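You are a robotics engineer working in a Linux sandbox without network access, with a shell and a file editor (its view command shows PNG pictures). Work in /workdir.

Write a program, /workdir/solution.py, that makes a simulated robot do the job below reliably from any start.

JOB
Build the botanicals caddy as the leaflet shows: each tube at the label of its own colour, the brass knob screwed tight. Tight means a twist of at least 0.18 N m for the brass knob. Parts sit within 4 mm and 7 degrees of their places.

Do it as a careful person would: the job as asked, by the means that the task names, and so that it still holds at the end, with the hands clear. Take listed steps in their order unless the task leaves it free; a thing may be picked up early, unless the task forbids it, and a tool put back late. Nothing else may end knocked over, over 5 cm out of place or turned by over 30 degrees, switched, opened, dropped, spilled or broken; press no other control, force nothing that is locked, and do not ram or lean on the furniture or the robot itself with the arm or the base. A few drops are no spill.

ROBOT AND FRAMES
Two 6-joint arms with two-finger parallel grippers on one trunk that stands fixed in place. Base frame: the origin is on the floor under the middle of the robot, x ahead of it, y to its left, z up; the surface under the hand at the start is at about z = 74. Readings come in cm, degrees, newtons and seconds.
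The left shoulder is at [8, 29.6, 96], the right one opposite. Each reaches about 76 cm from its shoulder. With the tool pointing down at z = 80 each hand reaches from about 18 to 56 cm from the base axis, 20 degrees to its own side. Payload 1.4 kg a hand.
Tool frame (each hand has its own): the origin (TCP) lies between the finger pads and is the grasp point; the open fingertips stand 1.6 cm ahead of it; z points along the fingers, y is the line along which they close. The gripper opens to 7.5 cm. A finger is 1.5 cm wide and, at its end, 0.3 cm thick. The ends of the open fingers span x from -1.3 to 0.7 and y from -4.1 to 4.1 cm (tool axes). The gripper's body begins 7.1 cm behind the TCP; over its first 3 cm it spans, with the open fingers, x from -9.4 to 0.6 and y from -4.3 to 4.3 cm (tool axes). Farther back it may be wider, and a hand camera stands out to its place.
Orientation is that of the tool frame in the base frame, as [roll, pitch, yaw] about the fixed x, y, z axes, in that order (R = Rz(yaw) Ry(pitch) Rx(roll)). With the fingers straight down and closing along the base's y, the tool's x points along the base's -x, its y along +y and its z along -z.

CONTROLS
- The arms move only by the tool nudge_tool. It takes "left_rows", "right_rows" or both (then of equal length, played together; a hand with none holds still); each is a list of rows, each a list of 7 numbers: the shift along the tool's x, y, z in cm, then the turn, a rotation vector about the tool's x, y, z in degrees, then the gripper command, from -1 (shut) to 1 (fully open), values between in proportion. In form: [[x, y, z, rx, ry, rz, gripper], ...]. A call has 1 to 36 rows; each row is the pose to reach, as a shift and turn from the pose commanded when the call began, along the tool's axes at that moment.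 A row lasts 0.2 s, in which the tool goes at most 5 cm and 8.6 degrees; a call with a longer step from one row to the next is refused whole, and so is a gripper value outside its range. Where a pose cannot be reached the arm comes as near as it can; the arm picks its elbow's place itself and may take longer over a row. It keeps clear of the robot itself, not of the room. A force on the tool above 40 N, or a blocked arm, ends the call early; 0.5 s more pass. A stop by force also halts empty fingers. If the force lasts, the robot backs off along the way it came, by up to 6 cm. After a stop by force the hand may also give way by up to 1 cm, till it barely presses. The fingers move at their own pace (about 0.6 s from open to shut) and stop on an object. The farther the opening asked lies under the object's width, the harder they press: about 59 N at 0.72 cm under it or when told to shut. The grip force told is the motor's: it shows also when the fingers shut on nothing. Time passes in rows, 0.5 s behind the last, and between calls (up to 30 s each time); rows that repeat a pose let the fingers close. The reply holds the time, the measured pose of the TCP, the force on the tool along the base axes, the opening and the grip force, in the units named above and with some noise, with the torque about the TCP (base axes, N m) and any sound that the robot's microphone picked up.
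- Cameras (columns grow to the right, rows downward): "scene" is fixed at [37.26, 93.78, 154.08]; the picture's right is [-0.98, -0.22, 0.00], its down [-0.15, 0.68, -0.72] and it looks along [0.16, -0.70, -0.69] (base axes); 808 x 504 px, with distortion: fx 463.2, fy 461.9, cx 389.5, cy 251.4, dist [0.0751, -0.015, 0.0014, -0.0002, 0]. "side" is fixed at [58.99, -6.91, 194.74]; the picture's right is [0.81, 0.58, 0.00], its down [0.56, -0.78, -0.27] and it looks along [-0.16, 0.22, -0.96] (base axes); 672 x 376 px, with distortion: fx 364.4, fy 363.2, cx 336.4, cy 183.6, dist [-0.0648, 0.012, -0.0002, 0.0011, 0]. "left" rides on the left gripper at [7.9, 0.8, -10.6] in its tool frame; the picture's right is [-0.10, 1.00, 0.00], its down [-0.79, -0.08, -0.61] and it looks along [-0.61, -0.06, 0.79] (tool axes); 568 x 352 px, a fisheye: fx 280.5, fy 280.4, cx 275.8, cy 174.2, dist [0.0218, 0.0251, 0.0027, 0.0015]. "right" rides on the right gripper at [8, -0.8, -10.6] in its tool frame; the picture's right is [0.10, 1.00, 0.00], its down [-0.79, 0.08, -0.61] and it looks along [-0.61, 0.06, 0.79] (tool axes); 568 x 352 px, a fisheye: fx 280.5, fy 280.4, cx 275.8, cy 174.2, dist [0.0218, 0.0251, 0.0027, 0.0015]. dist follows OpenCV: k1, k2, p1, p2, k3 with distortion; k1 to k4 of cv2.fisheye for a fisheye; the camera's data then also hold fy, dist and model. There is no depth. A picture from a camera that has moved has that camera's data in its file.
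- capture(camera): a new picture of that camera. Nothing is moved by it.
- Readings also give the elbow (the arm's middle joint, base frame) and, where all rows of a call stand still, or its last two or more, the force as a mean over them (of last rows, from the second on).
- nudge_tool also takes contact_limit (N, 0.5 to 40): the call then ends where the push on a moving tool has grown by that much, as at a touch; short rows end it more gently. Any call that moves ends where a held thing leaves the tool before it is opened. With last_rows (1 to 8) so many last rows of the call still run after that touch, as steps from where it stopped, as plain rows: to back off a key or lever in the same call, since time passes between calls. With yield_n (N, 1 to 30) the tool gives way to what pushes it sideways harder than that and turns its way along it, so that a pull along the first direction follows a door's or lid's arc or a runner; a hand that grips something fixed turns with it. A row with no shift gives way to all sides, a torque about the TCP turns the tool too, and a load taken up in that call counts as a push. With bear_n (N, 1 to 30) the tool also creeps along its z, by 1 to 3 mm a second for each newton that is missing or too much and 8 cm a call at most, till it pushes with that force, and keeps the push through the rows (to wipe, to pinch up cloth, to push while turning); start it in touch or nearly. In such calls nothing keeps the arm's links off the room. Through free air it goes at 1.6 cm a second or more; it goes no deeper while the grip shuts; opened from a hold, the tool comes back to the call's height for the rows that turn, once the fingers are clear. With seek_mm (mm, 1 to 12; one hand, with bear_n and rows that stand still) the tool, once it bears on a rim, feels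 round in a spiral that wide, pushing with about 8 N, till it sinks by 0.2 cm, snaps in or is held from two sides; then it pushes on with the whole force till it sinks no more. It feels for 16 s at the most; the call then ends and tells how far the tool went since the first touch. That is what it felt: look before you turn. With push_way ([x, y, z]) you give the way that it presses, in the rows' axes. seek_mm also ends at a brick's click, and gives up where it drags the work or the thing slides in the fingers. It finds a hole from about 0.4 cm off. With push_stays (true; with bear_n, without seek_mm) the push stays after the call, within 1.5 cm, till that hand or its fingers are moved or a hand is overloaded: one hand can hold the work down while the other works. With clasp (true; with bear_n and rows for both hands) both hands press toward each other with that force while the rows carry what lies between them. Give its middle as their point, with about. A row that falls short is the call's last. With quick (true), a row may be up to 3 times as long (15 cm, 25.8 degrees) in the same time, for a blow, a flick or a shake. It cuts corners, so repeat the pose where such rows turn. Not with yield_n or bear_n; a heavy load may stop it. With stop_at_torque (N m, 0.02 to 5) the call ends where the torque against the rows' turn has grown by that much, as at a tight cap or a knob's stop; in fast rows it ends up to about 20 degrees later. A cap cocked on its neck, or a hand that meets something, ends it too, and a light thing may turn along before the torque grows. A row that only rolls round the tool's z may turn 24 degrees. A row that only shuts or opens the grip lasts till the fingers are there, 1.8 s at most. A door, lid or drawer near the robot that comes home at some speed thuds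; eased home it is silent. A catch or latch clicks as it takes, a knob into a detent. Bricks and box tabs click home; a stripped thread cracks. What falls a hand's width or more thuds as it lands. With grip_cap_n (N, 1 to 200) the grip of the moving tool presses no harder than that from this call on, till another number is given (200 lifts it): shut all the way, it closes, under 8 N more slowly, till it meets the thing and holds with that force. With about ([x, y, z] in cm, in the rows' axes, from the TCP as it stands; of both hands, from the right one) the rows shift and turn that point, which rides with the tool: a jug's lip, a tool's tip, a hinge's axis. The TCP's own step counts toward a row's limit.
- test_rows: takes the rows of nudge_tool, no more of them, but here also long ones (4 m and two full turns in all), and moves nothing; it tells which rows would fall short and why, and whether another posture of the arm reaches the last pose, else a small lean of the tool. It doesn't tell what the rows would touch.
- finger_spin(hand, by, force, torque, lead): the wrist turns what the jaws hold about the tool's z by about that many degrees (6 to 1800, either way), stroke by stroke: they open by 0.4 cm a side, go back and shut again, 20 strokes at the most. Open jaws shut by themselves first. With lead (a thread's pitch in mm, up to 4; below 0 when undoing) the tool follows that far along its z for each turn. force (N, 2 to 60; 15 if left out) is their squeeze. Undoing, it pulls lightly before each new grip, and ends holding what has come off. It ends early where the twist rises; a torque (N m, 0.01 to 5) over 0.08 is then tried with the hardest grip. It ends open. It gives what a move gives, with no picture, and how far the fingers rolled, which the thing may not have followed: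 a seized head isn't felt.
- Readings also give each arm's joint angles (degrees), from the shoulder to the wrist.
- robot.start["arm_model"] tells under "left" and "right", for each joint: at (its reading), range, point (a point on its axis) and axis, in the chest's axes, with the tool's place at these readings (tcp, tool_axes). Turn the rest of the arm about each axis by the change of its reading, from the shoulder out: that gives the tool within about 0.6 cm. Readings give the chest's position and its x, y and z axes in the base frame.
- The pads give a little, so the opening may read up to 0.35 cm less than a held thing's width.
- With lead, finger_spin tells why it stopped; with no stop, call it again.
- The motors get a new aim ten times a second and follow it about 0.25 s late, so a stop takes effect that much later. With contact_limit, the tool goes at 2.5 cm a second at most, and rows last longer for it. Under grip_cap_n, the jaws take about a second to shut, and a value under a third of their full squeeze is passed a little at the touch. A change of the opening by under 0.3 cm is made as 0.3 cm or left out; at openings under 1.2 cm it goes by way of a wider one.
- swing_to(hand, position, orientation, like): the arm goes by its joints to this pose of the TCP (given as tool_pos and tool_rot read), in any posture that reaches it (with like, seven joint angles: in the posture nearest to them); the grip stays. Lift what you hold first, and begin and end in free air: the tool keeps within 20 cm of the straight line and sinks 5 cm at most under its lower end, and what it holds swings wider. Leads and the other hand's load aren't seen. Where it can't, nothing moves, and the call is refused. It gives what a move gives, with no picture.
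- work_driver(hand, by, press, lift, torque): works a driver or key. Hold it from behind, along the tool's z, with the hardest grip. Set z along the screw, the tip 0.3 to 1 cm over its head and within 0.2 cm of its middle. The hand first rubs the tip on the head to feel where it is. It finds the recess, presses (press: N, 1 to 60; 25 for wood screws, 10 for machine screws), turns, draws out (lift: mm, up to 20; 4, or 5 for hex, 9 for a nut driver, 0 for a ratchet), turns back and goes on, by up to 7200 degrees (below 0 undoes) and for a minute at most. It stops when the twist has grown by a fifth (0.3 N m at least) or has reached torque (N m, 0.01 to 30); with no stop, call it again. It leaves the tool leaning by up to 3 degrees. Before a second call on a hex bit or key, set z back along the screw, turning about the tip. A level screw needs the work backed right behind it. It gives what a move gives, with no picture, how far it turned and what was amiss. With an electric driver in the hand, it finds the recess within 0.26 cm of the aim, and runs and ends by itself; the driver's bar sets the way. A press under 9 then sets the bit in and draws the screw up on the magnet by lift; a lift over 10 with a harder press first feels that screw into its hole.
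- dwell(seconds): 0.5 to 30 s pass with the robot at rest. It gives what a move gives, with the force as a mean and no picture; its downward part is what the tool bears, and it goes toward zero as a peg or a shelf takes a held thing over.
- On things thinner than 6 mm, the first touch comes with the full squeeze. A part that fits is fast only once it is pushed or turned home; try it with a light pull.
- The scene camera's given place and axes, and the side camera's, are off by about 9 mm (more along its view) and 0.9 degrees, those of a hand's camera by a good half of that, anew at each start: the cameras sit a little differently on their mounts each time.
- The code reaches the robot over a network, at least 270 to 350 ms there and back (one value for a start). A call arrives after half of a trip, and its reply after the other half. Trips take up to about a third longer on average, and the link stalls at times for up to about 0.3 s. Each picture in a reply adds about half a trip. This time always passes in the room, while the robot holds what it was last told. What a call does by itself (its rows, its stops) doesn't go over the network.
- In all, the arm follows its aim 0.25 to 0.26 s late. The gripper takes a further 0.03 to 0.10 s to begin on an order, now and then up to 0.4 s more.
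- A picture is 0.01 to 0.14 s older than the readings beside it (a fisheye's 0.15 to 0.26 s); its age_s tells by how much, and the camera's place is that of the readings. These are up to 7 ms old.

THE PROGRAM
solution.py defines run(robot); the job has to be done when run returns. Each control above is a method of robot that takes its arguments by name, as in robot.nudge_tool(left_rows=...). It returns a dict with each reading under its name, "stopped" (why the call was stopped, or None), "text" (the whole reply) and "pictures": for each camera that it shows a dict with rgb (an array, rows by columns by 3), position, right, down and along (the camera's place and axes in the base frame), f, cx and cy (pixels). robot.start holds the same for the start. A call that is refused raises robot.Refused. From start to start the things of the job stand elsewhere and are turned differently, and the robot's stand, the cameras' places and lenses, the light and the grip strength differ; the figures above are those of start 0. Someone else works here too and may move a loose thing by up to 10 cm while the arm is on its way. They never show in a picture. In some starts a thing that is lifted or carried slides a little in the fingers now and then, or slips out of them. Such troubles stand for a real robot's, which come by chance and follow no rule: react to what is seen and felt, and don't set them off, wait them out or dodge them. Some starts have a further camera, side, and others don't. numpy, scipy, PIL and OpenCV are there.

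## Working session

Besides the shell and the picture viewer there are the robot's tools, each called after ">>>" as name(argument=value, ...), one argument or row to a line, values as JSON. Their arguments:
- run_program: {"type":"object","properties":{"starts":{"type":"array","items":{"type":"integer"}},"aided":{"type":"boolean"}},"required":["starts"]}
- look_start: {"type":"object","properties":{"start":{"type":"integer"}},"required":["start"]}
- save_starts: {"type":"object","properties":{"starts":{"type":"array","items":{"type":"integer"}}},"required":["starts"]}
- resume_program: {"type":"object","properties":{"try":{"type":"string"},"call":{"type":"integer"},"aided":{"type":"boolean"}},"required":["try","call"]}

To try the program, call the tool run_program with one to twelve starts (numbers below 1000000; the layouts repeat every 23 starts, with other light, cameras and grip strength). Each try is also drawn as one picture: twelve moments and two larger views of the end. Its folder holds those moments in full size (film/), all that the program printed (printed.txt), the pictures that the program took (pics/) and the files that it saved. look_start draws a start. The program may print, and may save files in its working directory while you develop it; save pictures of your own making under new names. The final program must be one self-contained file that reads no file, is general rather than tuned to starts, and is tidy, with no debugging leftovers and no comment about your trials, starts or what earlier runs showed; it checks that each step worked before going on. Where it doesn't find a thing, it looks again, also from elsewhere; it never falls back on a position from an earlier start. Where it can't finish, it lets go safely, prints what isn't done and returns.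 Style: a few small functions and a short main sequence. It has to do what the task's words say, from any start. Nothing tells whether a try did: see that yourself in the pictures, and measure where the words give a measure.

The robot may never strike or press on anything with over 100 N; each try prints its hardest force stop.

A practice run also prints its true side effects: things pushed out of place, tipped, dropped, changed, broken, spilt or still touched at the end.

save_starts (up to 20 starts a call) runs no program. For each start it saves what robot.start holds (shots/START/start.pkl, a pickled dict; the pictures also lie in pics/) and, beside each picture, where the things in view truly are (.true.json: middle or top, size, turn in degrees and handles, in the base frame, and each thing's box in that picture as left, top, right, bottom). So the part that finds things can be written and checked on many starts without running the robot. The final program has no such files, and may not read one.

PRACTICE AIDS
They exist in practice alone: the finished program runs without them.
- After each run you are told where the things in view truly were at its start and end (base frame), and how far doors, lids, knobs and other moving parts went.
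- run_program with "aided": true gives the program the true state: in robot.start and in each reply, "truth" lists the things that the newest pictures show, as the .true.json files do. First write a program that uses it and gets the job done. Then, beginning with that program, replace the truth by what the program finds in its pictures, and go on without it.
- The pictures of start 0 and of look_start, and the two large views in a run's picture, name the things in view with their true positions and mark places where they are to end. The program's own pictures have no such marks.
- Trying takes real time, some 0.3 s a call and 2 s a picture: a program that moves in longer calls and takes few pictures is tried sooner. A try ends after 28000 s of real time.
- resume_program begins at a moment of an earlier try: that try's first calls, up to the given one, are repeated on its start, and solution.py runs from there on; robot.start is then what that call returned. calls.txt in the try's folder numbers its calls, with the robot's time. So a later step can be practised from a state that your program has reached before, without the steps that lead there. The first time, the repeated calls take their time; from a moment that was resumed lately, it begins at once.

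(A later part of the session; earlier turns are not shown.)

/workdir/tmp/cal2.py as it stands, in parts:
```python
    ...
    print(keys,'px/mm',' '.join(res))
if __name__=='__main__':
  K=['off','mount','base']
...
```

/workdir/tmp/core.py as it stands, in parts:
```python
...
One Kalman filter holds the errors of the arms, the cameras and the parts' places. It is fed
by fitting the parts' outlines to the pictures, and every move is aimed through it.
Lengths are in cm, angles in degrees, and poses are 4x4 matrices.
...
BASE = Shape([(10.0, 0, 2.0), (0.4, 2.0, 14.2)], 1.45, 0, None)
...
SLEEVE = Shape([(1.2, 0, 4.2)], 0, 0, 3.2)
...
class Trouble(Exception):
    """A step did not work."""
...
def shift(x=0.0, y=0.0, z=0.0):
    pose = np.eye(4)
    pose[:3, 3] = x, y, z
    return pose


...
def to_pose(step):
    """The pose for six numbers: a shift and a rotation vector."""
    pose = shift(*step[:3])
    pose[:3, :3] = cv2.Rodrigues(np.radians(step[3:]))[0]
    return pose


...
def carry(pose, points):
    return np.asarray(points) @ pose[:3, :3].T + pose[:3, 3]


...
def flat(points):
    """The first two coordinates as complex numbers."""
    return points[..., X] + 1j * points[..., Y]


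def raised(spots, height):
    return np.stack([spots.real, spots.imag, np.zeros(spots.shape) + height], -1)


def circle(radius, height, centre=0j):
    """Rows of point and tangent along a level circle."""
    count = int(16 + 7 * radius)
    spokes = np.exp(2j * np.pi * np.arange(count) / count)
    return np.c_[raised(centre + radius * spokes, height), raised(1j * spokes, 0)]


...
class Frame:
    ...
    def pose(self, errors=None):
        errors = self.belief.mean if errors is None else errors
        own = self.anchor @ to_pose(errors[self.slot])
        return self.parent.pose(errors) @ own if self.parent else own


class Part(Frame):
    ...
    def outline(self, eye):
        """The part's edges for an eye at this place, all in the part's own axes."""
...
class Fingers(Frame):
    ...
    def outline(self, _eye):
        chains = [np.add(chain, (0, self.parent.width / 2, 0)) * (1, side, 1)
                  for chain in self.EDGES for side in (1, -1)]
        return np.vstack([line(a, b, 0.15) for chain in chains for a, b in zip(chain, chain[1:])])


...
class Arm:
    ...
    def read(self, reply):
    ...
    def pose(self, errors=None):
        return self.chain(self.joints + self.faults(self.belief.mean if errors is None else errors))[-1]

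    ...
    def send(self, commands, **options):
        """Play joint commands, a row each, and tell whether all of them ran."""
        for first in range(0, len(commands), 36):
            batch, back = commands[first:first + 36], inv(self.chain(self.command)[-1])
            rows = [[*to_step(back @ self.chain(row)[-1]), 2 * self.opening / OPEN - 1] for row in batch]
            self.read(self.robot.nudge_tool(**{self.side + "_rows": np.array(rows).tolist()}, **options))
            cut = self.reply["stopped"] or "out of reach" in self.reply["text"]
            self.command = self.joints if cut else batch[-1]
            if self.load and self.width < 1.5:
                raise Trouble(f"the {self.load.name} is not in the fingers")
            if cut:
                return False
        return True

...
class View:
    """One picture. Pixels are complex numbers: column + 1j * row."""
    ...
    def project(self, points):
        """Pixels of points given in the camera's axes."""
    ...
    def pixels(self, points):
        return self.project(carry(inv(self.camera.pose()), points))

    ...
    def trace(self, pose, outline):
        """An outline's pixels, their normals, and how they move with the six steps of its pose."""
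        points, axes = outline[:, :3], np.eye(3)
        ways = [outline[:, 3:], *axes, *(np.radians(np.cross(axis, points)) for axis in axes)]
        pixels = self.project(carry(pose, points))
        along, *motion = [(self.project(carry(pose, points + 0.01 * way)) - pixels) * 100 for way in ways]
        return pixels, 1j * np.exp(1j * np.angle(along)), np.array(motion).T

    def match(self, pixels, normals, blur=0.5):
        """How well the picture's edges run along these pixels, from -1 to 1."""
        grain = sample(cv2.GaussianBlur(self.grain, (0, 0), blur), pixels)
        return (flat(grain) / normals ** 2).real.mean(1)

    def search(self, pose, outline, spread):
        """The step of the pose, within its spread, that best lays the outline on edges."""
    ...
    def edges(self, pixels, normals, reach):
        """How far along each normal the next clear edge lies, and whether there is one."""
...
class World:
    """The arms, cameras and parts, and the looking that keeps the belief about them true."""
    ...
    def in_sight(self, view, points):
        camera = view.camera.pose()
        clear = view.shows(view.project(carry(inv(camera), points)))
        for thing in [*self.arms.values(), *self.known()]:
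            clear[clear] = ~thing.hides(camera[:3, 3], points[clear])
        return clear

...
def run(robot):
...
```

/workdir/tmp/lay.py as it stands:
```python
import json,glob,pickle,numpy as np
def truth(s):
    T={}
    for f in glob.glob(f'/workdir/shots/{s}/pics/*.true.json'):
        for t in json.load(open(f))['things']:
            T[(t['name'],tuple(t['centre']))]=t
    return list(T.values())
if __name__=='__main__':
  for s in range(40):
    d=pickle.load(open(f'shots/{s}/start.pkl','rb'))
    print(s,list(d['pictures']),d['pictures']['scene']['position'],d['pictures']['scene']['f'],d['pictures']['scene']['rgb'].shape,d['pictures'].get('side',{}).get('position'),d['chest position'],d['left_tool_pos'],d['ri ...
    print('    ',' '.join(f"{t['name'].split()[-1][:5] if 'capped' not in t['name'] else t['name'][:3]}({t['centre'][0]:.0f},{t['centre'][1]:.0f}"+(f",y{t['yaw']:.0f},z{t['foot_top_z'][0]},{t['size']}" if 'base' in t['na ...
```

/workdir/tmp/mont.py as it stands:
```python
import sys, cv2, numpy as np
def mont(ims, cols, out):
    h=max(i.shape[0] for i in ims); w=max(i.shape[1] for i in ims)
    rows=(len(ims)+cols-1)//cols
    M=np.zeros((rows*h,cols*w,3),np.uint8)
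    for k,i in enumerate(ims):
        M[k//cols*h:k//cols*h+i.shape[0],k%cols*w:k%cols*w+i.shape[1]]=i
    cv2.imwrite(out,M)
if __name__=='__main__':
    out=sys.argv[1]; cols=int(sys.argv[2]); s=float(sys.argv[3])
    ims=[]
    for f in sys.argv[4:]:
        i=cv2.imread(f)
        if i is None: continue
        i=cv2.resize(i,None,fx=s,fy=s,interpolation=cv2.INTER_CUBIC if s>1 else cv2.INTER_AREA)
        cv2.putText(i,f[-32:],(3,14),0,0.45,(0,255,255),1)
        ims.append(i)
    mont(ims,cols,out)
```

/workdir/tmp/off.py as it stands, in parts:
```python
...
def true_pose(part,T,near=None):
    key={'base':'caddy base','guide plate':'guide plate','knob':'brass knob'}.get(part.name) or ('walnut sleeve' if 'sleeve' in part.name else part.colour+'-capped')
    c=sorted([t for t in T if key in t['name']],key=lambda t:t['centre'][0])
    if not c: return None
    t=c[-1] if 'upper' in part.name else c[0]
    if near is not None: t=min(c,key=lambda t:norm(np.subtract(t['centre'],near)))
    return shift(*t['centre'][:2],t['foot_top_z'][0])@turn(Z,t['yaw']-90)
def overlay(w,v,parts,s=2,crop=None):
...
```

```bash
cd /workdir/tmp; cat > replay.py <<'EOF'
"""Replays a try's recorded replies through the current code, and collects each track() call."""
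from off import *
import copy,os
class End(BaseException): pass
def load(run):
    d=glob.glob(f'/workdir/runs/{run}')[0];start,ev=pickle.load(open(d+'/events.pkl','rb'))
    files=sorted((f for f in glob.glob(d+'/pics/*.png') if not os.path.basename(f).startswith('000')),key=lambda f:int(os.path.basename(f).split('_')[0]))
    caps=[e for e in ev if e[0]=='capture'];assert len(files)>=len(caps),(len(files),len(caps))
    for e,f in zip(caps,files):
        (k,p),=e[1]['pictures'].items();assert k in f;p['file']=f
    return start,ev
KEY=lambda p:{'base':'caddy base','guide plate':'guide plate','knob':'brass knob'}.get(p.name) or ('walnut sleeve' if 'sleeve' in p.name else p.colour+'-capped')
def mid(p): return carry(p.pose(),(0,0,{'knob':3.55}.get(p.name,p.shape.drums[-1][2])/2))
def tru(p,T):
    L=[t for t in T if KEY(p) in t['name']];return min(L,key=lambda t:norm(mid(p)-t['centre'])) if L else None
def err(w,p,T):
    t,b=tru(p,T),tru(w.base,T)
    if t is None or b is None: return np.full(3,np.nan)
    return mid(p)-t['centre']-(0 if p is w.base else mid(w.base)-b['centre'])
def where():
    f=sys._getframe(2);L=[]
    while f and f.f_code.co_name!='run': L.append(f.f_code.co_name);f=f.f_back
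    return L
class Tape:
    class Refused(Exception): pass
    def __init__(s,run): s.start,s.ev=load(run);s.i=0;s.T=s.start.get('truth') or [];s.n=0
    def peek(s):
        if s.i>=len(s.ev): raise End
        return s.ev[s.i]
    def feed(s):
        e=s.ev[s.i];s.i+=1;a=s.w.arms[e[1]]
        for r in e[3]: a.read(r);s.n=r['n']
        return a
    def capture(s,camera):
        while s.peek()[0]=='send': s.feed()
        o=s.peek()[1];s.i+=1;s.n=o['n']
        if camera not in o['pictures']: print('desync at',s.n);raise End
        new=o.get('truth') or [];s.T=new+[t for t in s.T if not any(t['name']==u['name'] for u in new)]
        p=o['pictures'][camera];return dict(pictures={camera:dict(p,rgb=cv2.imread(p['file'])[...,::-1].copy())})
def replay(run,hook):
    t=Tape(run);keep=World.__init__,Arm.send,Arm.trim,World.track
    def init(s,r): t.w=s;keep[0](s,r)
    def send(s,c,**k):
        e=t.peek()
        if e[0]!='send' or e[1]!=s.side: return True
        t.feed()
        if s.load and s.width<1.5: raise Trouble('slip')
        return not(s.reply['stopped'] or 'out of reach' in s.reply['text'])
    def trim(s,*a,**k):
        while t.peek()[0]=='send' and 'trim' in t.peek()[2]: t.feed()
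    def track(s,views,part,*a,**k):
        before=s.belief.state;ok=keep[3](s,views,part,*a,**k);r=hook(t,s,views,part,ok,before,where());return ok if r is None else r
    World.__init__,Arm.send,Arm.trim,World.track=init,send,trim,track
    try: core.run(t)
    except (End,Trouble) as e: pass
    finally: World.__init__,Arm.send,Arm.trim,World.track=keep
    return t
def snap(t,w,views,part,ok,before,wh):
    memo={id(t):None,id(w.belief.cov):None}
    for sh in (BASE,PLATE,SLEEVE,TUBE,KNOB): memo[id(sh)]=sh
    c=copy.deepcopy(w,memo);c.belief.cov=w.belief.cov
    return dict(n=t.n,w=c,T=t.T,part=w.parts.index(part),ok=ok,before=before,where=wh,views=[([k for k,f in w.cameras.items() if f is v.camera][0],dict(v.lens,rgb=None)) for v in views])
def thaw(s):
    w=s['w']
    for p,sh in zip(w.parts,[core.BASE,core.PLATE]+[core.TUBE]*7+[core.SLEEVE]*2+[core.KNOB]): p.shape=sh
    return w,w.parts[s['part']],[View(w.cameras[k],dict(l,rgb=cv2.imread(l['file'])[...,::-1].copy())) for k,l in s['views']]
def snaps(run):
    f=f'/workdir/tmp/snap_{run}.pkl'
    if not os.path.exists(f):
        S=[];replay(run,lambda *a:S.append(snap(*a)));pickle.dump(S,open(f,'wb'))
    return pickle.load(open(f,'rb'))
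if __name__=='__main__':
    for r in sys.argv[1:]: S=snaps(r);print(r,len(S),S[-1]['n'])
EOF
export OMP_NUM_THREADS=1; (python3 replay.py 008_start2 | tail -1 &  python3 replay.py 008_start4 | tail -1; wait; python3 replay.py 008_start9 | tail -1)
```

```text
008_start2 209 569
008_start4 300 698
008_start9 193 589
```

```bash
cd /workdir/tmp; cat > t7.py <<'EOF'
from replay import *
def side(w,v,P,ext=2.6,h=(-.8,4.4),res=.015):
    eye=(inv(P)@v.camera.pose())[:3,3];u=1j*flat(eye)/abs(flat(eye))
    A,B=np.meshgrid(np.arange(-ext,ext,res),np.arange(h[1],h[0],-res))
    px=v.pixels(carry(P,raised(A*u,B))).astype(np.complex64);im=cv2.remap(v.lens['rgb'],px.real.copy(),px.imag.copy(),cv2.INTER_CUBIC)[...,::-1].copy()
    im=(255*(im/255)**.7).astype(np.uint8)
    for a in np.arange(-2,2.1,.5):
        for b in np.arange(0,4.1,.5): cv2.circle(im,(int((a+ext)/res),int((h[1]-b)/res)),1+(a%1==0 and b%1==0),(0,255,0),-1)
    cv2.putText(im,'el %.0f d %.0f'%(np.degrees(np.arctan2(eye[2]-1.8,abs(flat(eye)))),norm(eye)),(3,14),0,.5,(0,255,255));return im
if __name__=='__main__':
  ims=[]
  for r in ('008_start2','008_start4','008_start9'):
    S=[s for s in snaps(r) if s['part']==11 and 'survey' not in s['where']]
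    for s in S[:2]+S[3:4]:
        w,p,V=thaw(s);P=shift(*-err(w,p,s['T']))@p.pose()
        for v in V: ims.append(side(w,v,P))
  mont(ims,4,'a.png')
EOF
python3 t7.py
```

```text
(no output)
```

View /workdir/tmp/a.png

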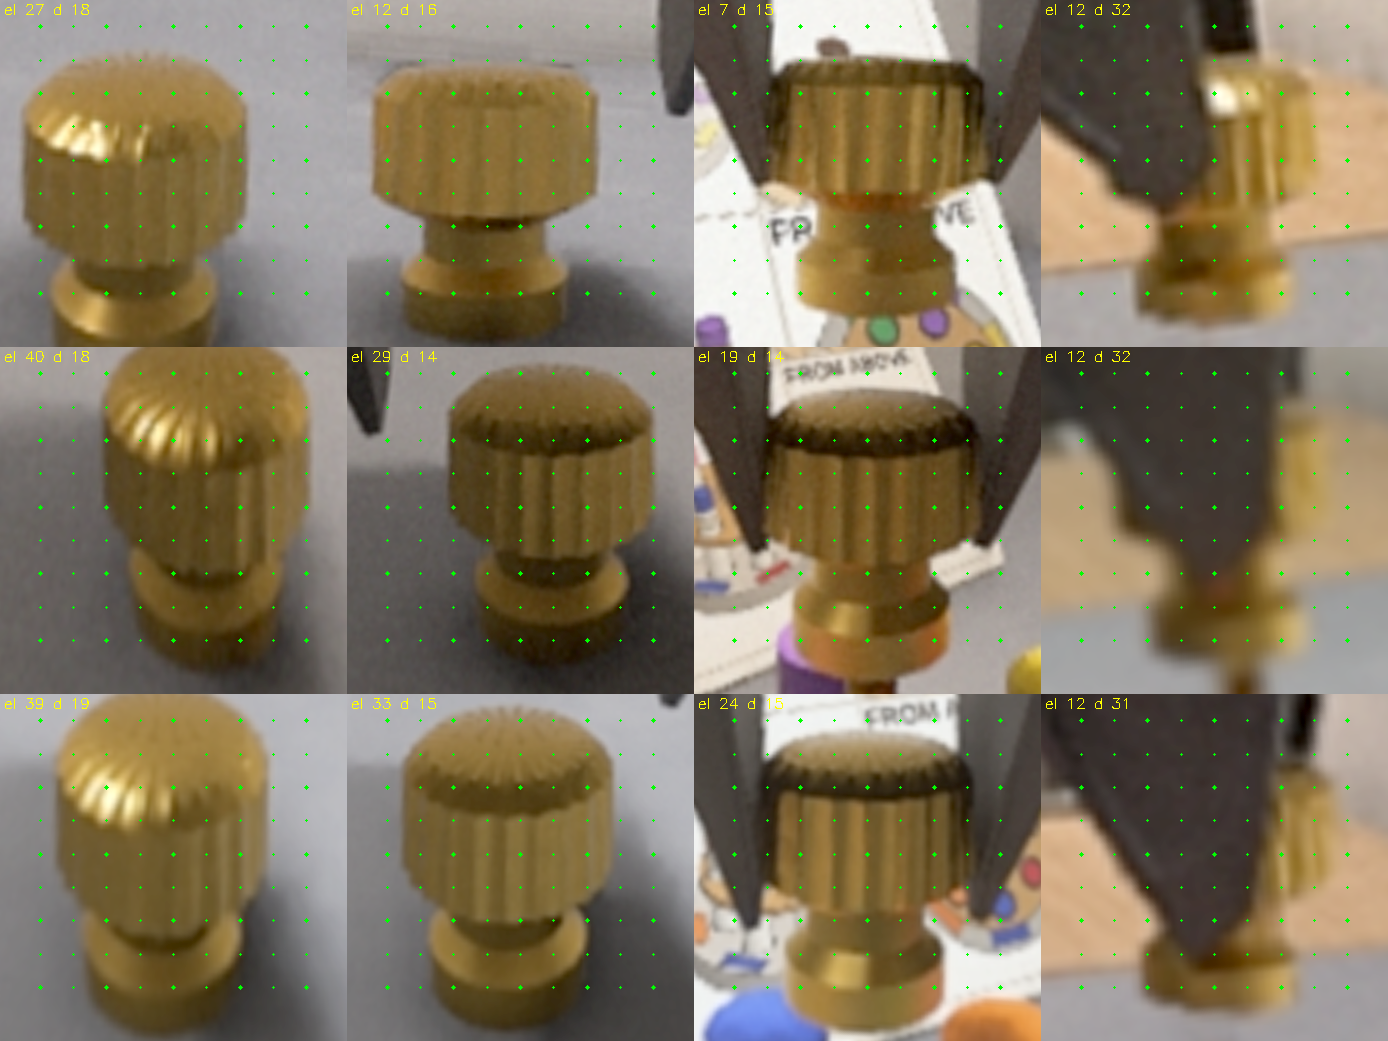

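```bash
cd /workdir/tmp; cat > t8.py <<'EOF'
from replay import *
def shape_of(old,g):
    return old._replace(drums=[tuple(d) for d in g[:-1].reshape(-1,3)],hole=g[-1] if old.hole else 0)
def run(name,idx,drums,fixed,sel,maxn=40):
    D=[]
    for r in ('008_start2','008_start4','008_start9'):
        S=[s for s in snaps(r) if s['part'] in idx and 'survey' not in s['where'] and sel(s)];S=S[::len(S)//(maxn//3)+1]
        for s in S:
            w,p,V=thaw(s)
            for v in V:
                if name in('BASE','PLATE') or norm((v.camera.pose()-p.pose())[:3,3])<24: D.append([w,p,v,np.zeros(6)])
    old=getattr(core,name);g=np.r_[np.ravel(drums),old.hole]+1e-3;free=[i for i in range(len(g)-(not old.hole)) if i not in fixed]
    def use(g,p): p.shape=shape_of(old,g);setattr(core,name,p.shape)
    for it,reach in enumerate((4,3,2.5,2,2,2,2)):
        H=np.eye(len(free))*3;b=np.zeros(len(free));K=[];M=[]
        for d in D:
            w,p,v,x=d;use(g,p);eye=(inv(p.pose())@v.camera.pose())[:3,3];O=p.outline(eye);vis=w.in_sight(v,carry(p.pose(),O[:,:3]))
            if vis.sum()<25: continue
            pose=inv(v.camera.pose())@p.pose()
            if it==0 and name=='KNOB': d[3]=x=v.search(pose,O[vis],np.diag([.2,.2,.02,.3,.3,1e-4]))
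            pose=pose@to_pose(x);px,n,mo=v.trace(pose,O[vis]);off,f=v.edges(px,n,reach);J=[];M.append(v.match(px,n)[0])
            for i in free:
                h=g.copy();h[i]+=1e-5;use(h,p);J.append(((v.project(carry(pose,p.outline(eye)[vis,:3]))-px)/n).real*1e5)
            J=np.c_[(mo/n[:,None]).real,np.array(J).T];W=f/(1+(2.5*off/reach)**2);h=J.T@(J*W[:,None]);u=J.T@(W*off)
            pr=np.diag([10,10,10,3,3,1.]);h[:6,:6]+=pr;u[:6]-=pr@x;i=inv(h[:6,:6]);H+=h[6:,6:]-h[6:,:6]@i@h[:6,6:];b+=u[6:]-h[6:,:6]@i@u[:6];K.append((d,i,h[:6,6:],u[:6]))
        dg=np.linalg.solve(H,b);g[free]+=dg
        for d,i,h,u in K: d[3]=d[3]+i@(u-h@dg)
        if it in(0,6): print(name,len(K),np.round(g,3).tolist() if it else '','match',np.percentile(M,[10,50]))
    setattr(core,name,old)
run('KNOB',[11],[(1.2,0,.55),(.85,.9,1.6),(1.6,1.6,3.1),(1.3,3.4,3.45)],[1,6,10],lambda s:'enter' not in s['where'])
run('SLEEVE',[9,10],SLEEVE.drums,[1,2],lambda s:True)
run('TUBE',range(2,9),TUBE.drums,[1,2,3,5],lambda s:True)
run('PLATE',[1],PLATE.drums,[1],lambda s:s['n']<330)
run('BASE',[0],BASE.drums,[2],lambda s:s['n']<90)
for r in ('008_start2','008_start4','008_start9'):
    S=snaps(r);s=[s for s in S if 'pick_up' in s['where']][0];w=s['w']
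    print(r,'survey errs',[round(float(norm(err(w,p,s['T']))),1) for p in w.parts])
    for nm,idx in (('sl',[9,10]),('pl',[1]),('tube',range(2,9))):
        E=np.array([err(s['w'],s['w'].parts[s['part']],s['T']) for s in S if s['part'] in idx and 'enter' in s['where'] and s['w'].parts[s['part']].parent is not s['w'].base]);print('  ',nm,len(E),np.nanmean(E,0),np.nanstd(E,0))
EOF
OMP_NUM_THREADS=1 python3 t8.py
```

```text
KNOB 23  match [0.43 0.5 ]
KNOB 23 [1.184, 0.001, 0.56, 0.878, 0.864, 1.654, 1.601, 1.745, 3.103, 1.3, 3.401, 3.424, 0.001] match [0.47 0.56]
SLEEVE 26  match [0.71 0.85]
SLEEVE 26 [1.194, 0.001, 4.201, 0.001] match [0.71 0.86]
TUBE 27  match [0.5  0.59]
TUBE 27 [1.191, 0.001, 8.901, 1.301, 8.863, 10.501, 0.001] match [0.56 0.63]
PLATE 61  match [0.59 0.7 ]
PLATE 61 [8.0, 0.001, 0.634, 1.268, 0.654, 2.379, 1.43] match [0.62 0.73]Traceback (most recent call last):
  File "/workdir/tmp/t8.py", line 34, in <module>
    run('BASE',[0],BASE.drums,[2],lambda s:s['n']<90)
    ~~~^^^^^^^^^^^^^^^^^^^^^^^^^^^^^^^^^^^^^^^^^^^^^^
  File "/workdir/tmp/t8.py", line 23, in run
    h=g.copy();h[i]+=1e-5;use(h,p);J.append(((v.project(carry(pose,p.outline(eye)[vis,:3]))-px)/n).real*1e5)
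                                                                   ~~~~~~~~~~~~~~^^^^^^^^
IndexError: boolean index did not match indexed array along axis 0; size of axis is 601 but size of corresponding boolean axis is 603
```

```bash
cd /workdir/tmp; sed -i "s/^run('KNOB'/#&/; s/^run('SLEEVE'/#&/; s/^run('TUBE'/#&/; s/^run('PLATE'/#&/; s/run('BASE',BASE.drums/run('BASE',[(10,.013,2),(.4,2.0,14.2)]/" t8.py; OMP_NUM_THREADS=1 python3 t8.py
cat > t9.py <<'EOF'
from replay import *
ims=[]
def show(r,cond,k=0):
    s=[s for s in snaps(r) if cond(s)][k];w,p,V=thaw(s)
    for v in V:
        if v.camera.parent: im=overlay(w,v,[w.base,w.plate,p],2)[:560,230:900][::-1,::-1].copy();cv2.putText(im,'%s %d %s'%(r,s['n'],p.name),(3,20),0,.6,(0,0,255),2);ims.append(cv2.resize(im,None,fx=.8,fy=.8,interpolation=cv2.INTER_AREA))
show('008_start2',lambda s:2<=s['part']<9 and 'enter' in s['where'],8)
show('008_start4',lambda s:not s['ok'],0)
show('008_start9',lambda s:not s['ok'],0)
mont(ims,3,'a.png')
EOF
python3 t9.py
```

```text
Traceback (most recent call last):
  File "/workdir/tmp/t8.py", line 34, in <module>
    run('BASE',[0],BASE.drums,[2],lambda s:s['n']<90)
    ~~~^^^^^^^^^^^^^^^^^^^^^^^^^^^^^^^^^^^^^^^^^^^^^^
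  File "/workdir/tmp/t8.py", line 23, in run
    h=g.copy();h[i]+=1e-5;use(h,p);J.append(((v.project(carry(pose,p.outline(eye)[vis,:3]))-px)/n).real*1e5)
                                                                   ~~~~~~~~~~~~~~^^^^^^^^
IndexError: boolean index did not match indexed array along axis 0; size of axis is 601 but size of corresponding boolean axis is 603
```

View /workdir/tmp/a.png

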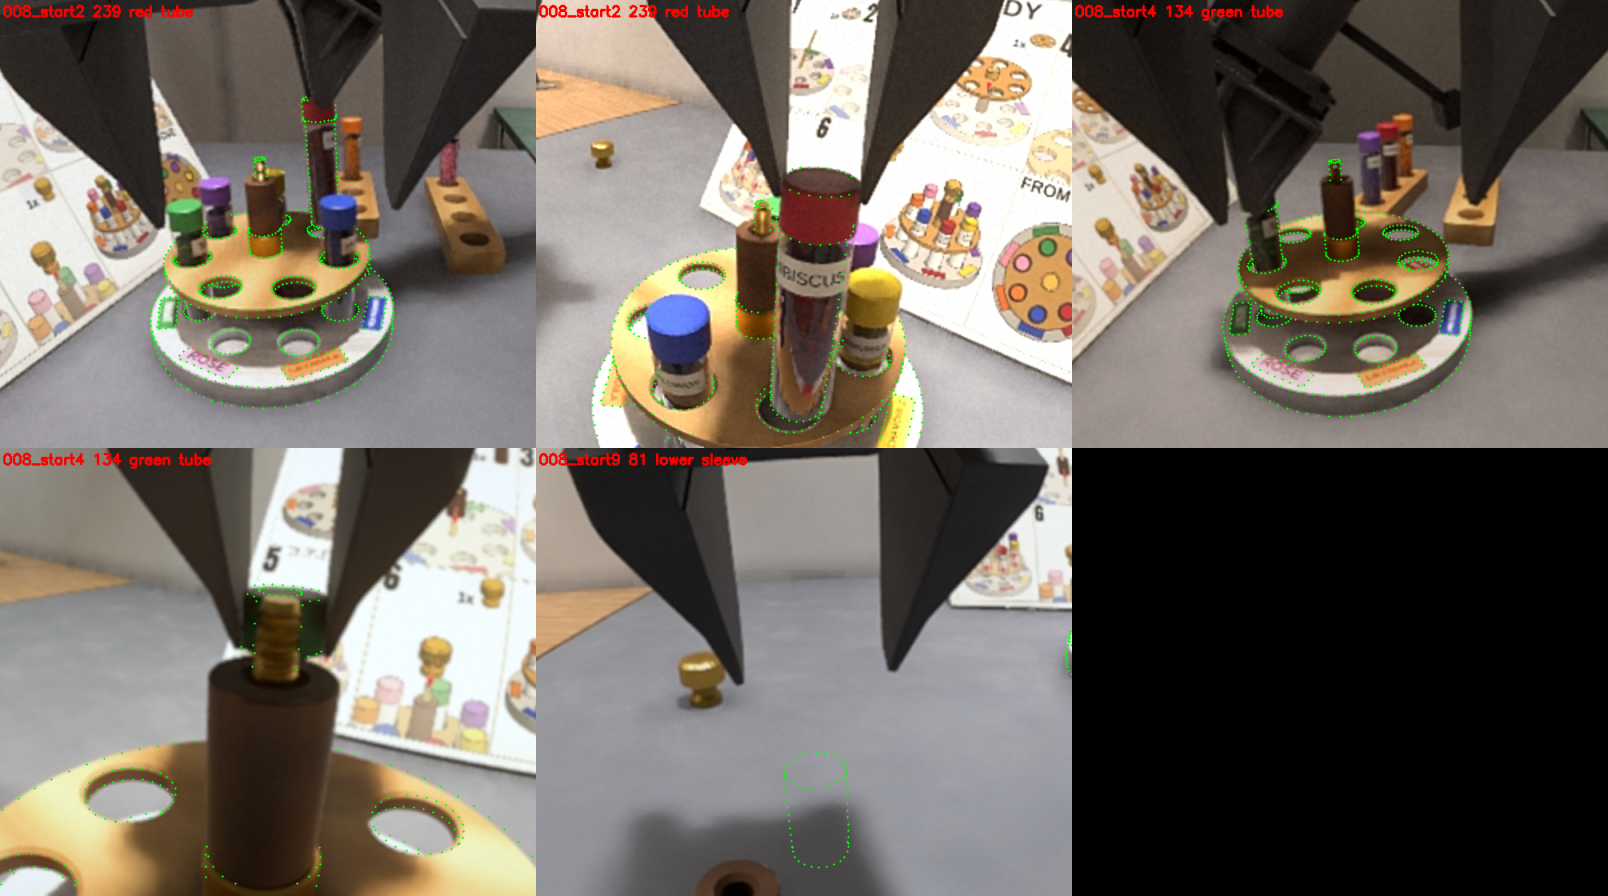

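```bash
cd /workdir/tmp; sed -i "s/run('BASE',\[0\],BASE.drums/run('BASE',[0],[(10,.013,2),(.4,2.0,14.2)]/" t8.py; OMP_NUM_THREADS=1 python3 t8.py; cd ..; grep -h "errors" runs/008*/log.txt | sed -E 's/  */ /g' | cut -d' ' -f5-31; for r in 2 4 9; do grep -c "track.*tube" runs/008_start$r/log.txt; tail -1 runs/008_start$r/log.txt; done
```

```text
BASE 32  match [0.59 0.77]
BASE 32 [10.012, 0.079, 2.001, 0.369, 2.033, 14.07, 1.45] match [0.63 0.78]
008_start2 survey errs [0.6, 0.6, 0.4, 0.3, 0.5, 0.3, 0.6, 0.5, 0.4, 0.5, 0.6, 0.6]
   sl 2 [-0.08  0.03  0.08] [0.   0.08 0.07]
   pl 1 [-0.06  0.04  0.09] [0. 0. 0.]
   tube 14 [-0.14  0.02 -0.03] [0.11 0.13 0.07]
008_start4 survey errs [1.3, 0.3, 0.6, 0.3, 0.6, 0.2, 0.4, 0.7, 0.4, 0.2, 0.2, 0.3]
   sl 2 [-0.01 -0.06  0.12] [0.05 0.   0.04]
   pl 1 [ 0.09 -0.01  0.02] [0. 0. 0.]
   tube 24 [-0.04 -0.06 -0.06] [0.1  0.07 0.07]
008_start9 survey errs [0.4, 0.0, 0.2, 0.2, 0.2, 0.1, 0.0, 0.0, 0.1, 0.1, 0.1, 0.2]
   sl 3 [ 0.12 -0.03  0.14] [0.03 0.02 0.06]
   pl 1 [-0.06  0.08  0.19] [0. 0. 0.]
   tube 16 [-0.02 -0.14  0.06] [0.09 0.1  0.12]
left [ 0.77 0.51 -0.98 1.47 1.37 -0.59 0.21 -0.17 0.13 -0.12 -0.69 -0.13 0. 2.63 1.71 -1.6 2.1 -0.07 -0.14 -0.05 0.03 -0.02 0.01 -0.03 -0.03
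right [ 0.33 0.06 -0.41 -0.62 1.16 -1.35 0. -0.17 0.52 0.33 0.07 -0.31 0. 4.4 2.1 2.66 1.15 0.13 -0.12 -0.01 -0.04 -0.08 -0.02 0.12 -0.03
left [-1.17 -0.25 -0.16 -2.94 -0.28 2.37 -0.03 -0.69 0.18 0.03 0.04 -0.42 0. 5.59 -2.66 2. 4.56 0.31 -0.14 -0. 0.03 0.03 -0.02 0.03 -0.06 0.01
right [-1.02 0.11 -0.8 -0.78 0.48 -1.67 0.22 -0.33 0.26 0.26 0.02 -0.43 0. 2.75 4.72 6.34 7.3 0.54 -0.14 0.04 0.02 0.04 0.01 -0.08 0. -0.02
left [-0.5 -0.26 0.1 -0.9 -0.22 -0.22 0.17 0.41 0.1 -0.19 -0.48 -0.44 0. 0.65 0.08 1.97 2.27 -0.16 -0.18 -0.05 -0. -0.05 -0.06 -0.04 -0. -0.
right [-0.56 -0.36 0.03 0.36 -0.33 -1.58 0.19 0.47 0.03 -0.18 -0.64 0.07 0. 1.01 -0.75 2.78 2.19 -0.01 -0.14 -0.05 -0.01 -0.04 -0.04 0.02 -0.05 0.02
42
 576 1099.6 END cpu 78
93
 704 1324.3 END cpu 101
58
 589 1359.9 END cpu 71
```

```bash
cd /workdir && cat build.sh lg.sh && wc -l src/*.py && cat src/a_geometry.py src/b_model.py
```

```text
#!/bin/bash
cd /workdir
if [ "$1" = final ]; then cat src/[a-y]_*.py > solution.py; else cat src/[a-z]_*.py > solution.py; fi
python3 -c "import ast;ast.parse(open('solution.py').read())" && wc -l solution.py
#!/bin/bash
# compact log view: lg.sh RUN  (reads log, strips joint misses)
sed -E 's/ q \[[^]]*\]//; s/  */ /g; s/\[ /[/g; s/ \]/]/g; s/persist\///; s/set_down\///; s/, /,/g' runs/$1*/log.txt
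  115 src/a_geometry.py
  125 src/b_model.py
  201 src/c_arm.py
  105 src/d_vision.py
  179 src/e_world.py
  256 src/f_job.py
   93 src/z_dev.py
 1074 total
"""Build the botanicals caddy: sleeve, guide plate, sleeve, seven tubes, brass knob.

One Kalman filter holds the errors of the arms, the cameras and the parts' places. It is fed
by fitting the parts' outlines to the pictures, and every move is aimed through it.
Lengths are in cm, angles in degrees, and poses are 4x4 matrices.
"""
from collections import namedtuple
from functools import cache

import cv2
import numpy as np
from numpy.linalg import inv, norm
from scipy.spatial import ConvexHull
from scipy.spatial.transform import Rotation

X, Y, Z = range(3)
TABLE = 74.0

# A part is a stack of drums (radius, bottom, top) on its own z axis, some with a ring of holes.
# The drum numbered `painted` carries its colour; `grip` is the height at which it is held.
Shape = namedtuple("Shape", "drums hole painted grip")
BASE = Shape([(10.0, 0, 2.0), (0.4, 2.0, 14.2)], 1.45, 0, None)
PLATE = Shape([(7.98, 0, 0.6), (1.25, 0.6, 2.4)], 1.47, 0, 2.2)
SLEEVE = Shape([(1.2, 0, 4.2)], 0, 0, 3.2)
TUBE = Shape([(1.15, 0, 8.9), (1.3, 8.9, 10.5)], 0, 1, 9.8)
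KNOB = Shape([(1.15, 0, 0.6), (0.8, 0.6, 1.7), (1.6, 1.7, 3.4)], 0, 2, 2.6)
LABELS = ("blue", "red", "yellow", "purple", "green", "pink", "orange")
SECTOR = 360 / len(LABELS)
RING = 5.8
WELLS = RING * np.exp(1j * np.radians(SECTOR * np.arange(len(LABELS))))
BASE_TOP, ROD_TOP = (drum[2] for drum in BASE.drums)
STACK = np.cumsum([BASE_TOP] + [shape.drums[-1][2] for shape in (SLEEVE, PLATE, SLEEVE)])
THREAD_START = ROD_TOP - 0.68
WELL_FLOOR = 1.0

# Ranges of hue, saturation and brightness, taking the table's grey as neutral and as 1.
COLOURS = {"marble": (-180, 180, 0.0, 0.2, 1.2, 9), "bamboo": (28, 62, 0.22, 0.66, 0.3, 9),
           "walnut": (8, 29, 0.2, 0.75, 0, 1.05), "brass": (36, 62, 0.3, 1, 0, 9),
           "blue": (-145, -115, 0.3, 1, 0, 9), "red": (-9, 9, 0.48, 1, 0, 9),
           "yellow": (42, 75, 0.5, 1, 0, 9), "purple": (-104, -65, 0.28, 1, 0, 9),
           "green": (95, 150, 0.25, 1, 0, 9), "pink": (-55, -5, 0.15, 0.52, 0, 9),
           "orange": (16, 35, 0.58, 1, 0.5, 9), "grey": (-180, 180, 0.0, 0.2, 0, 9)}


class Trouble(Exception):
    """A step did not work."""


# ---------------------------------------------------------------- geometry

def shift(x=0.0, y=0.0, z=0.0):
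    pose = np.eye(4)
    pose[:3, 3] = x, y, z
    return pose


def turn(axis, angle):
    pose, i, j = np.eye(4), (axis + 1) % 3, (axis + 2) % 3
    pose[i, i] = pose[j, j] = np.cos(np.radians(angle))
    pose[j, i] = np.sin(np.radians(angle))
    pose[i, j] = -pose[j, i]
    return pose


def to_pose(step):
    """The pose for six numbers: a shift and a rotation vector."""
    pose = shift(*step[:3])
    pose[:3, :3] = cv2.Rodrigues(np.radians(step[3:]))[0]
    return pose


def to_step(pose):
    return np.r_[pose[:3, 3], Rotation.from_matrix(pose[:3, :3]).as_rotvec(degrees=True)]


def carry(pose, points):
    return np.asarray(points) @ pose[:3, :3].T + pose[:3, 3]


def between(start, goal, pace):
    """Poses along the straight way to the goal; the first and last steps are short ones."""
    way, spin = goal[:3, 3] - start[:3, 3], to_step(inv(start) @ goal) * (0, 0, 0, 1, 1, 1)
    count = int(max(norm(way) / pace, norm(spin) / 4.5)) + 1
    shares = np.r_[0.15, 1:count, count - 0.3, count] / count
    return [shift(*way * share) @ start @ to_pose(spin * share) for share in shares]


def bearing(vector):
    return np.degrees(np.arctan2(vector[Y], vector[X]))


def flat(points):
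    """The first two coordinates as complex numbers."""
    return points[..., X] + 1j * points[..., Y]


def raised(spots, height):
    return np.stack([spots.real, spots.imag, np.zeros(spots.shape) + height], -1)


def circle(radius, height, centre=0j):
    """Rows of point and tangent along a level circle."""
    count = int(16 + 7 * radius)
    spokes = np.exp(2j * np.pi * np.arange(count) / count)
    return np.c_[raised(centre + radius * spokes, height), raised(1j * spokes, 0)]


def line(start, end, spacing=0.4):
    """Rows of point and tangent along a straight line."""
    way = np.subtract(end, start)
    count = int(norm(way) / spacing) + 1
    points = start + np.outer((np.arange(count) + 0.5) / count, way)
    return np.c_[points, np.tile(way / norm(way), (count, 1))]


# ---------------------------------------------------------------- what is known

class Belief:
    """Mean and covariance of all the small unknown errors."""

    def __init__(self):
        self.mean, self.cov = np.zeros(0), np.zeros((0, 0))

    def add(self, sigma):
        slot = len(self.mean) + np.arange(len(sigma))
        self.mean, self.cov = np.pad(self.mean, (0, len(slot))), np.pad(self.cov, (0, len(slot)))
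        self.fade(slot, 0, sigma)
        return slot

    @property
    def state(self):
        return self.mean, self.cov

    @state.setter
    def state(self, state):
        self.mean, self.cov = state

    def fade(self, slot, keep, sigma):
        """Keep a share of these errors and add fresh doubt to them."""
        scale = np.ones(len(self.mean))
        scale[slot] = keep
        self.mean, self.cov = self.mean * scale, self.cov * np.outer(scale, scale)
        self.cov[slot, slot] += np.square(sigma)


class Frame:
    """A pose, free or riding on a parent, that is known up to an error in the belief."""

    def __init__(self, belief, anchor=None, sigma=np.zeros(6), parent=None):
        self.belief, self.anchor, self.parent = belief, anchor, parent
        self.slot = belief.add(sigma)

    def put(self, anchor, sigma=np.zeros(6), parent=None):
        self.anchor, self.parent = anchor, parent
        self.belief.fade(self.slot, 0, sigma)

    def doubt(self, sigma):
        self.belief.fade(self.slot, 1, sigma)

    def slots(self):
        return np.r_[self.slot, self.parent.slots()] if self.parent else self.slot

    def pose(self, errors=None):
        errors = self.belief.mean if errors is None else errors
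        own = self.anchor @ to_pose(errors[self.slot])
        return self.parent.pose(errors) @ own if self.parent else own


class Part(Frame):
    def __init__(self, belief, name, shape, colour):
        super().__init__(belief)
        self.name, self.shape, self.colour = name, shape, colour
        self.girth = 2 * shape.drums[-1][0]
        self.seat = self.mouths = None

    def assign(self, seat, *mouths):
        """Give the part its place on the base, and the heights at which it meets the rod or a hole."""
        self.seat, self.mouths = seat, np.subtract(mouths, seat[Z, 3])

    def renumber(self, wells):
        """Turn the part's axes on by so many wells, with all that is known about it."""
        change, mix = turn(Z, SECTOR * wells), np.eye(len(self.belief.mean))
        mix[np.ix_(self.slot, self.slot)] = np.kron(np.eye(2), change[:3, :3].T)
        self.belief.mean, self.belief.cov = mix @ self.belief.mean, mix @ self.belief.cov @ mix.T
        self.anchor = self.anchor @ change

    def outline(self, eye):
        """The part's edges for an eye at this place, all in the part's own axes."""
        edges = []
        for radius, bottom, top in self.shape.drums:
            edges += [circle(radius, bottom), circle(radius - 0.03, top)]
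            graze = np.arccos(min(radius / abs(flat(eye)), 1))
            for spot in radius * np.exp(1j * (np.angle(flat(eye)) + np.array([graze, -graze]))):
                edges.append(line(raised(spot, bottom), raised(spot, top)))
        top = self.shape.drums[0][2]
        for well in WELLS if self.shape.hole else ():
            edges.append(circle(self.shape.hole, top - 0.1, well))
            if self.shape is PLATE:
                edges.append(circle(self.shape.hole, 0, well))
            else:
                label = raised(np.array([7.8 - 2.2j, 9.3 - 2.2j, 9.3 + 2.2j, 7.8 + 2.2j]) * well / RING, top)
                edges += [line(label[k - 1], label[k], 0.7) for k in range(4)]
        return np.vstack(edges)

    def hides(self, eye, points):
        """Which of the points lie behind this part."""
        local = inv(self.pose())
        points = carry(local, points)
        rays = carry(local, eye) - points + 1e-9
        start, way = flat(points), flat(rays)
        hidden = np.zeros(len(points), bool)
        for radius, bottom, top in self.shape.drums:
            span = np.sort([(z - points[:, Z]) / rays[:, Z] for z in (bottom + 0.02, top - 0.11)], 0).clip(0, 1)
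            hit = (span[1] > span[0]) & (abs(start + way * np.clip(-(start / way).real, *span)) < radius - 0.05)
            if radius > RING:
                ends = (start + way * span)[..., None]
                hit &= ~(abs(ends - WELLS) < self.shape.hole + 0.03).all(0).any(1)
            hidden |= hit
        return hidden

    def skin(self, pose=None):
        """Points all over the part, to keep the hands away from."""
        rings = [circle(radius, z)[:, :3] for outer, bottom, top in self.shape.drums
                 for radius in np.arange(outer, 0, -2.0)
                 for z in np.linspace(top, bottom, int((top - bottom) / 1.2) + 1)]
        return carry(self.pose() if pose is None else pose, np.vstack(rings)[::3])


class Fingers(Frame):
    """The fingers' edges, which tell how a hand's camera sits on its mount."""
    EDGES = ([(-0.644, 0, 1.4), (-1.266, 0, 0.7), (-1.876, 0, 0), (-2.834, 0, -1.5), (-4.158, 0, -3.5)],
             [(0.6, 0.239, 1.3), (0.6, 0.466, 0), (0.6, 0.699, -1.3), (0.6, 1.408, -3), (0.6, 2.076, -4.6)],
             [(0.449, 0.05, 1.6), (0.449, 0.25, 1.6)])

    def outline(self, _eye):
        chains = [np.add(chain, (0, self.parent.width / 2, 0)) * (1, side, 1)
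                  for chain in self.EDGES for side in (1, -1)]
        return np.vstack([line(a, b, 0.15) for chain in chains for a, b in zip(chain, chain[1:])])
```

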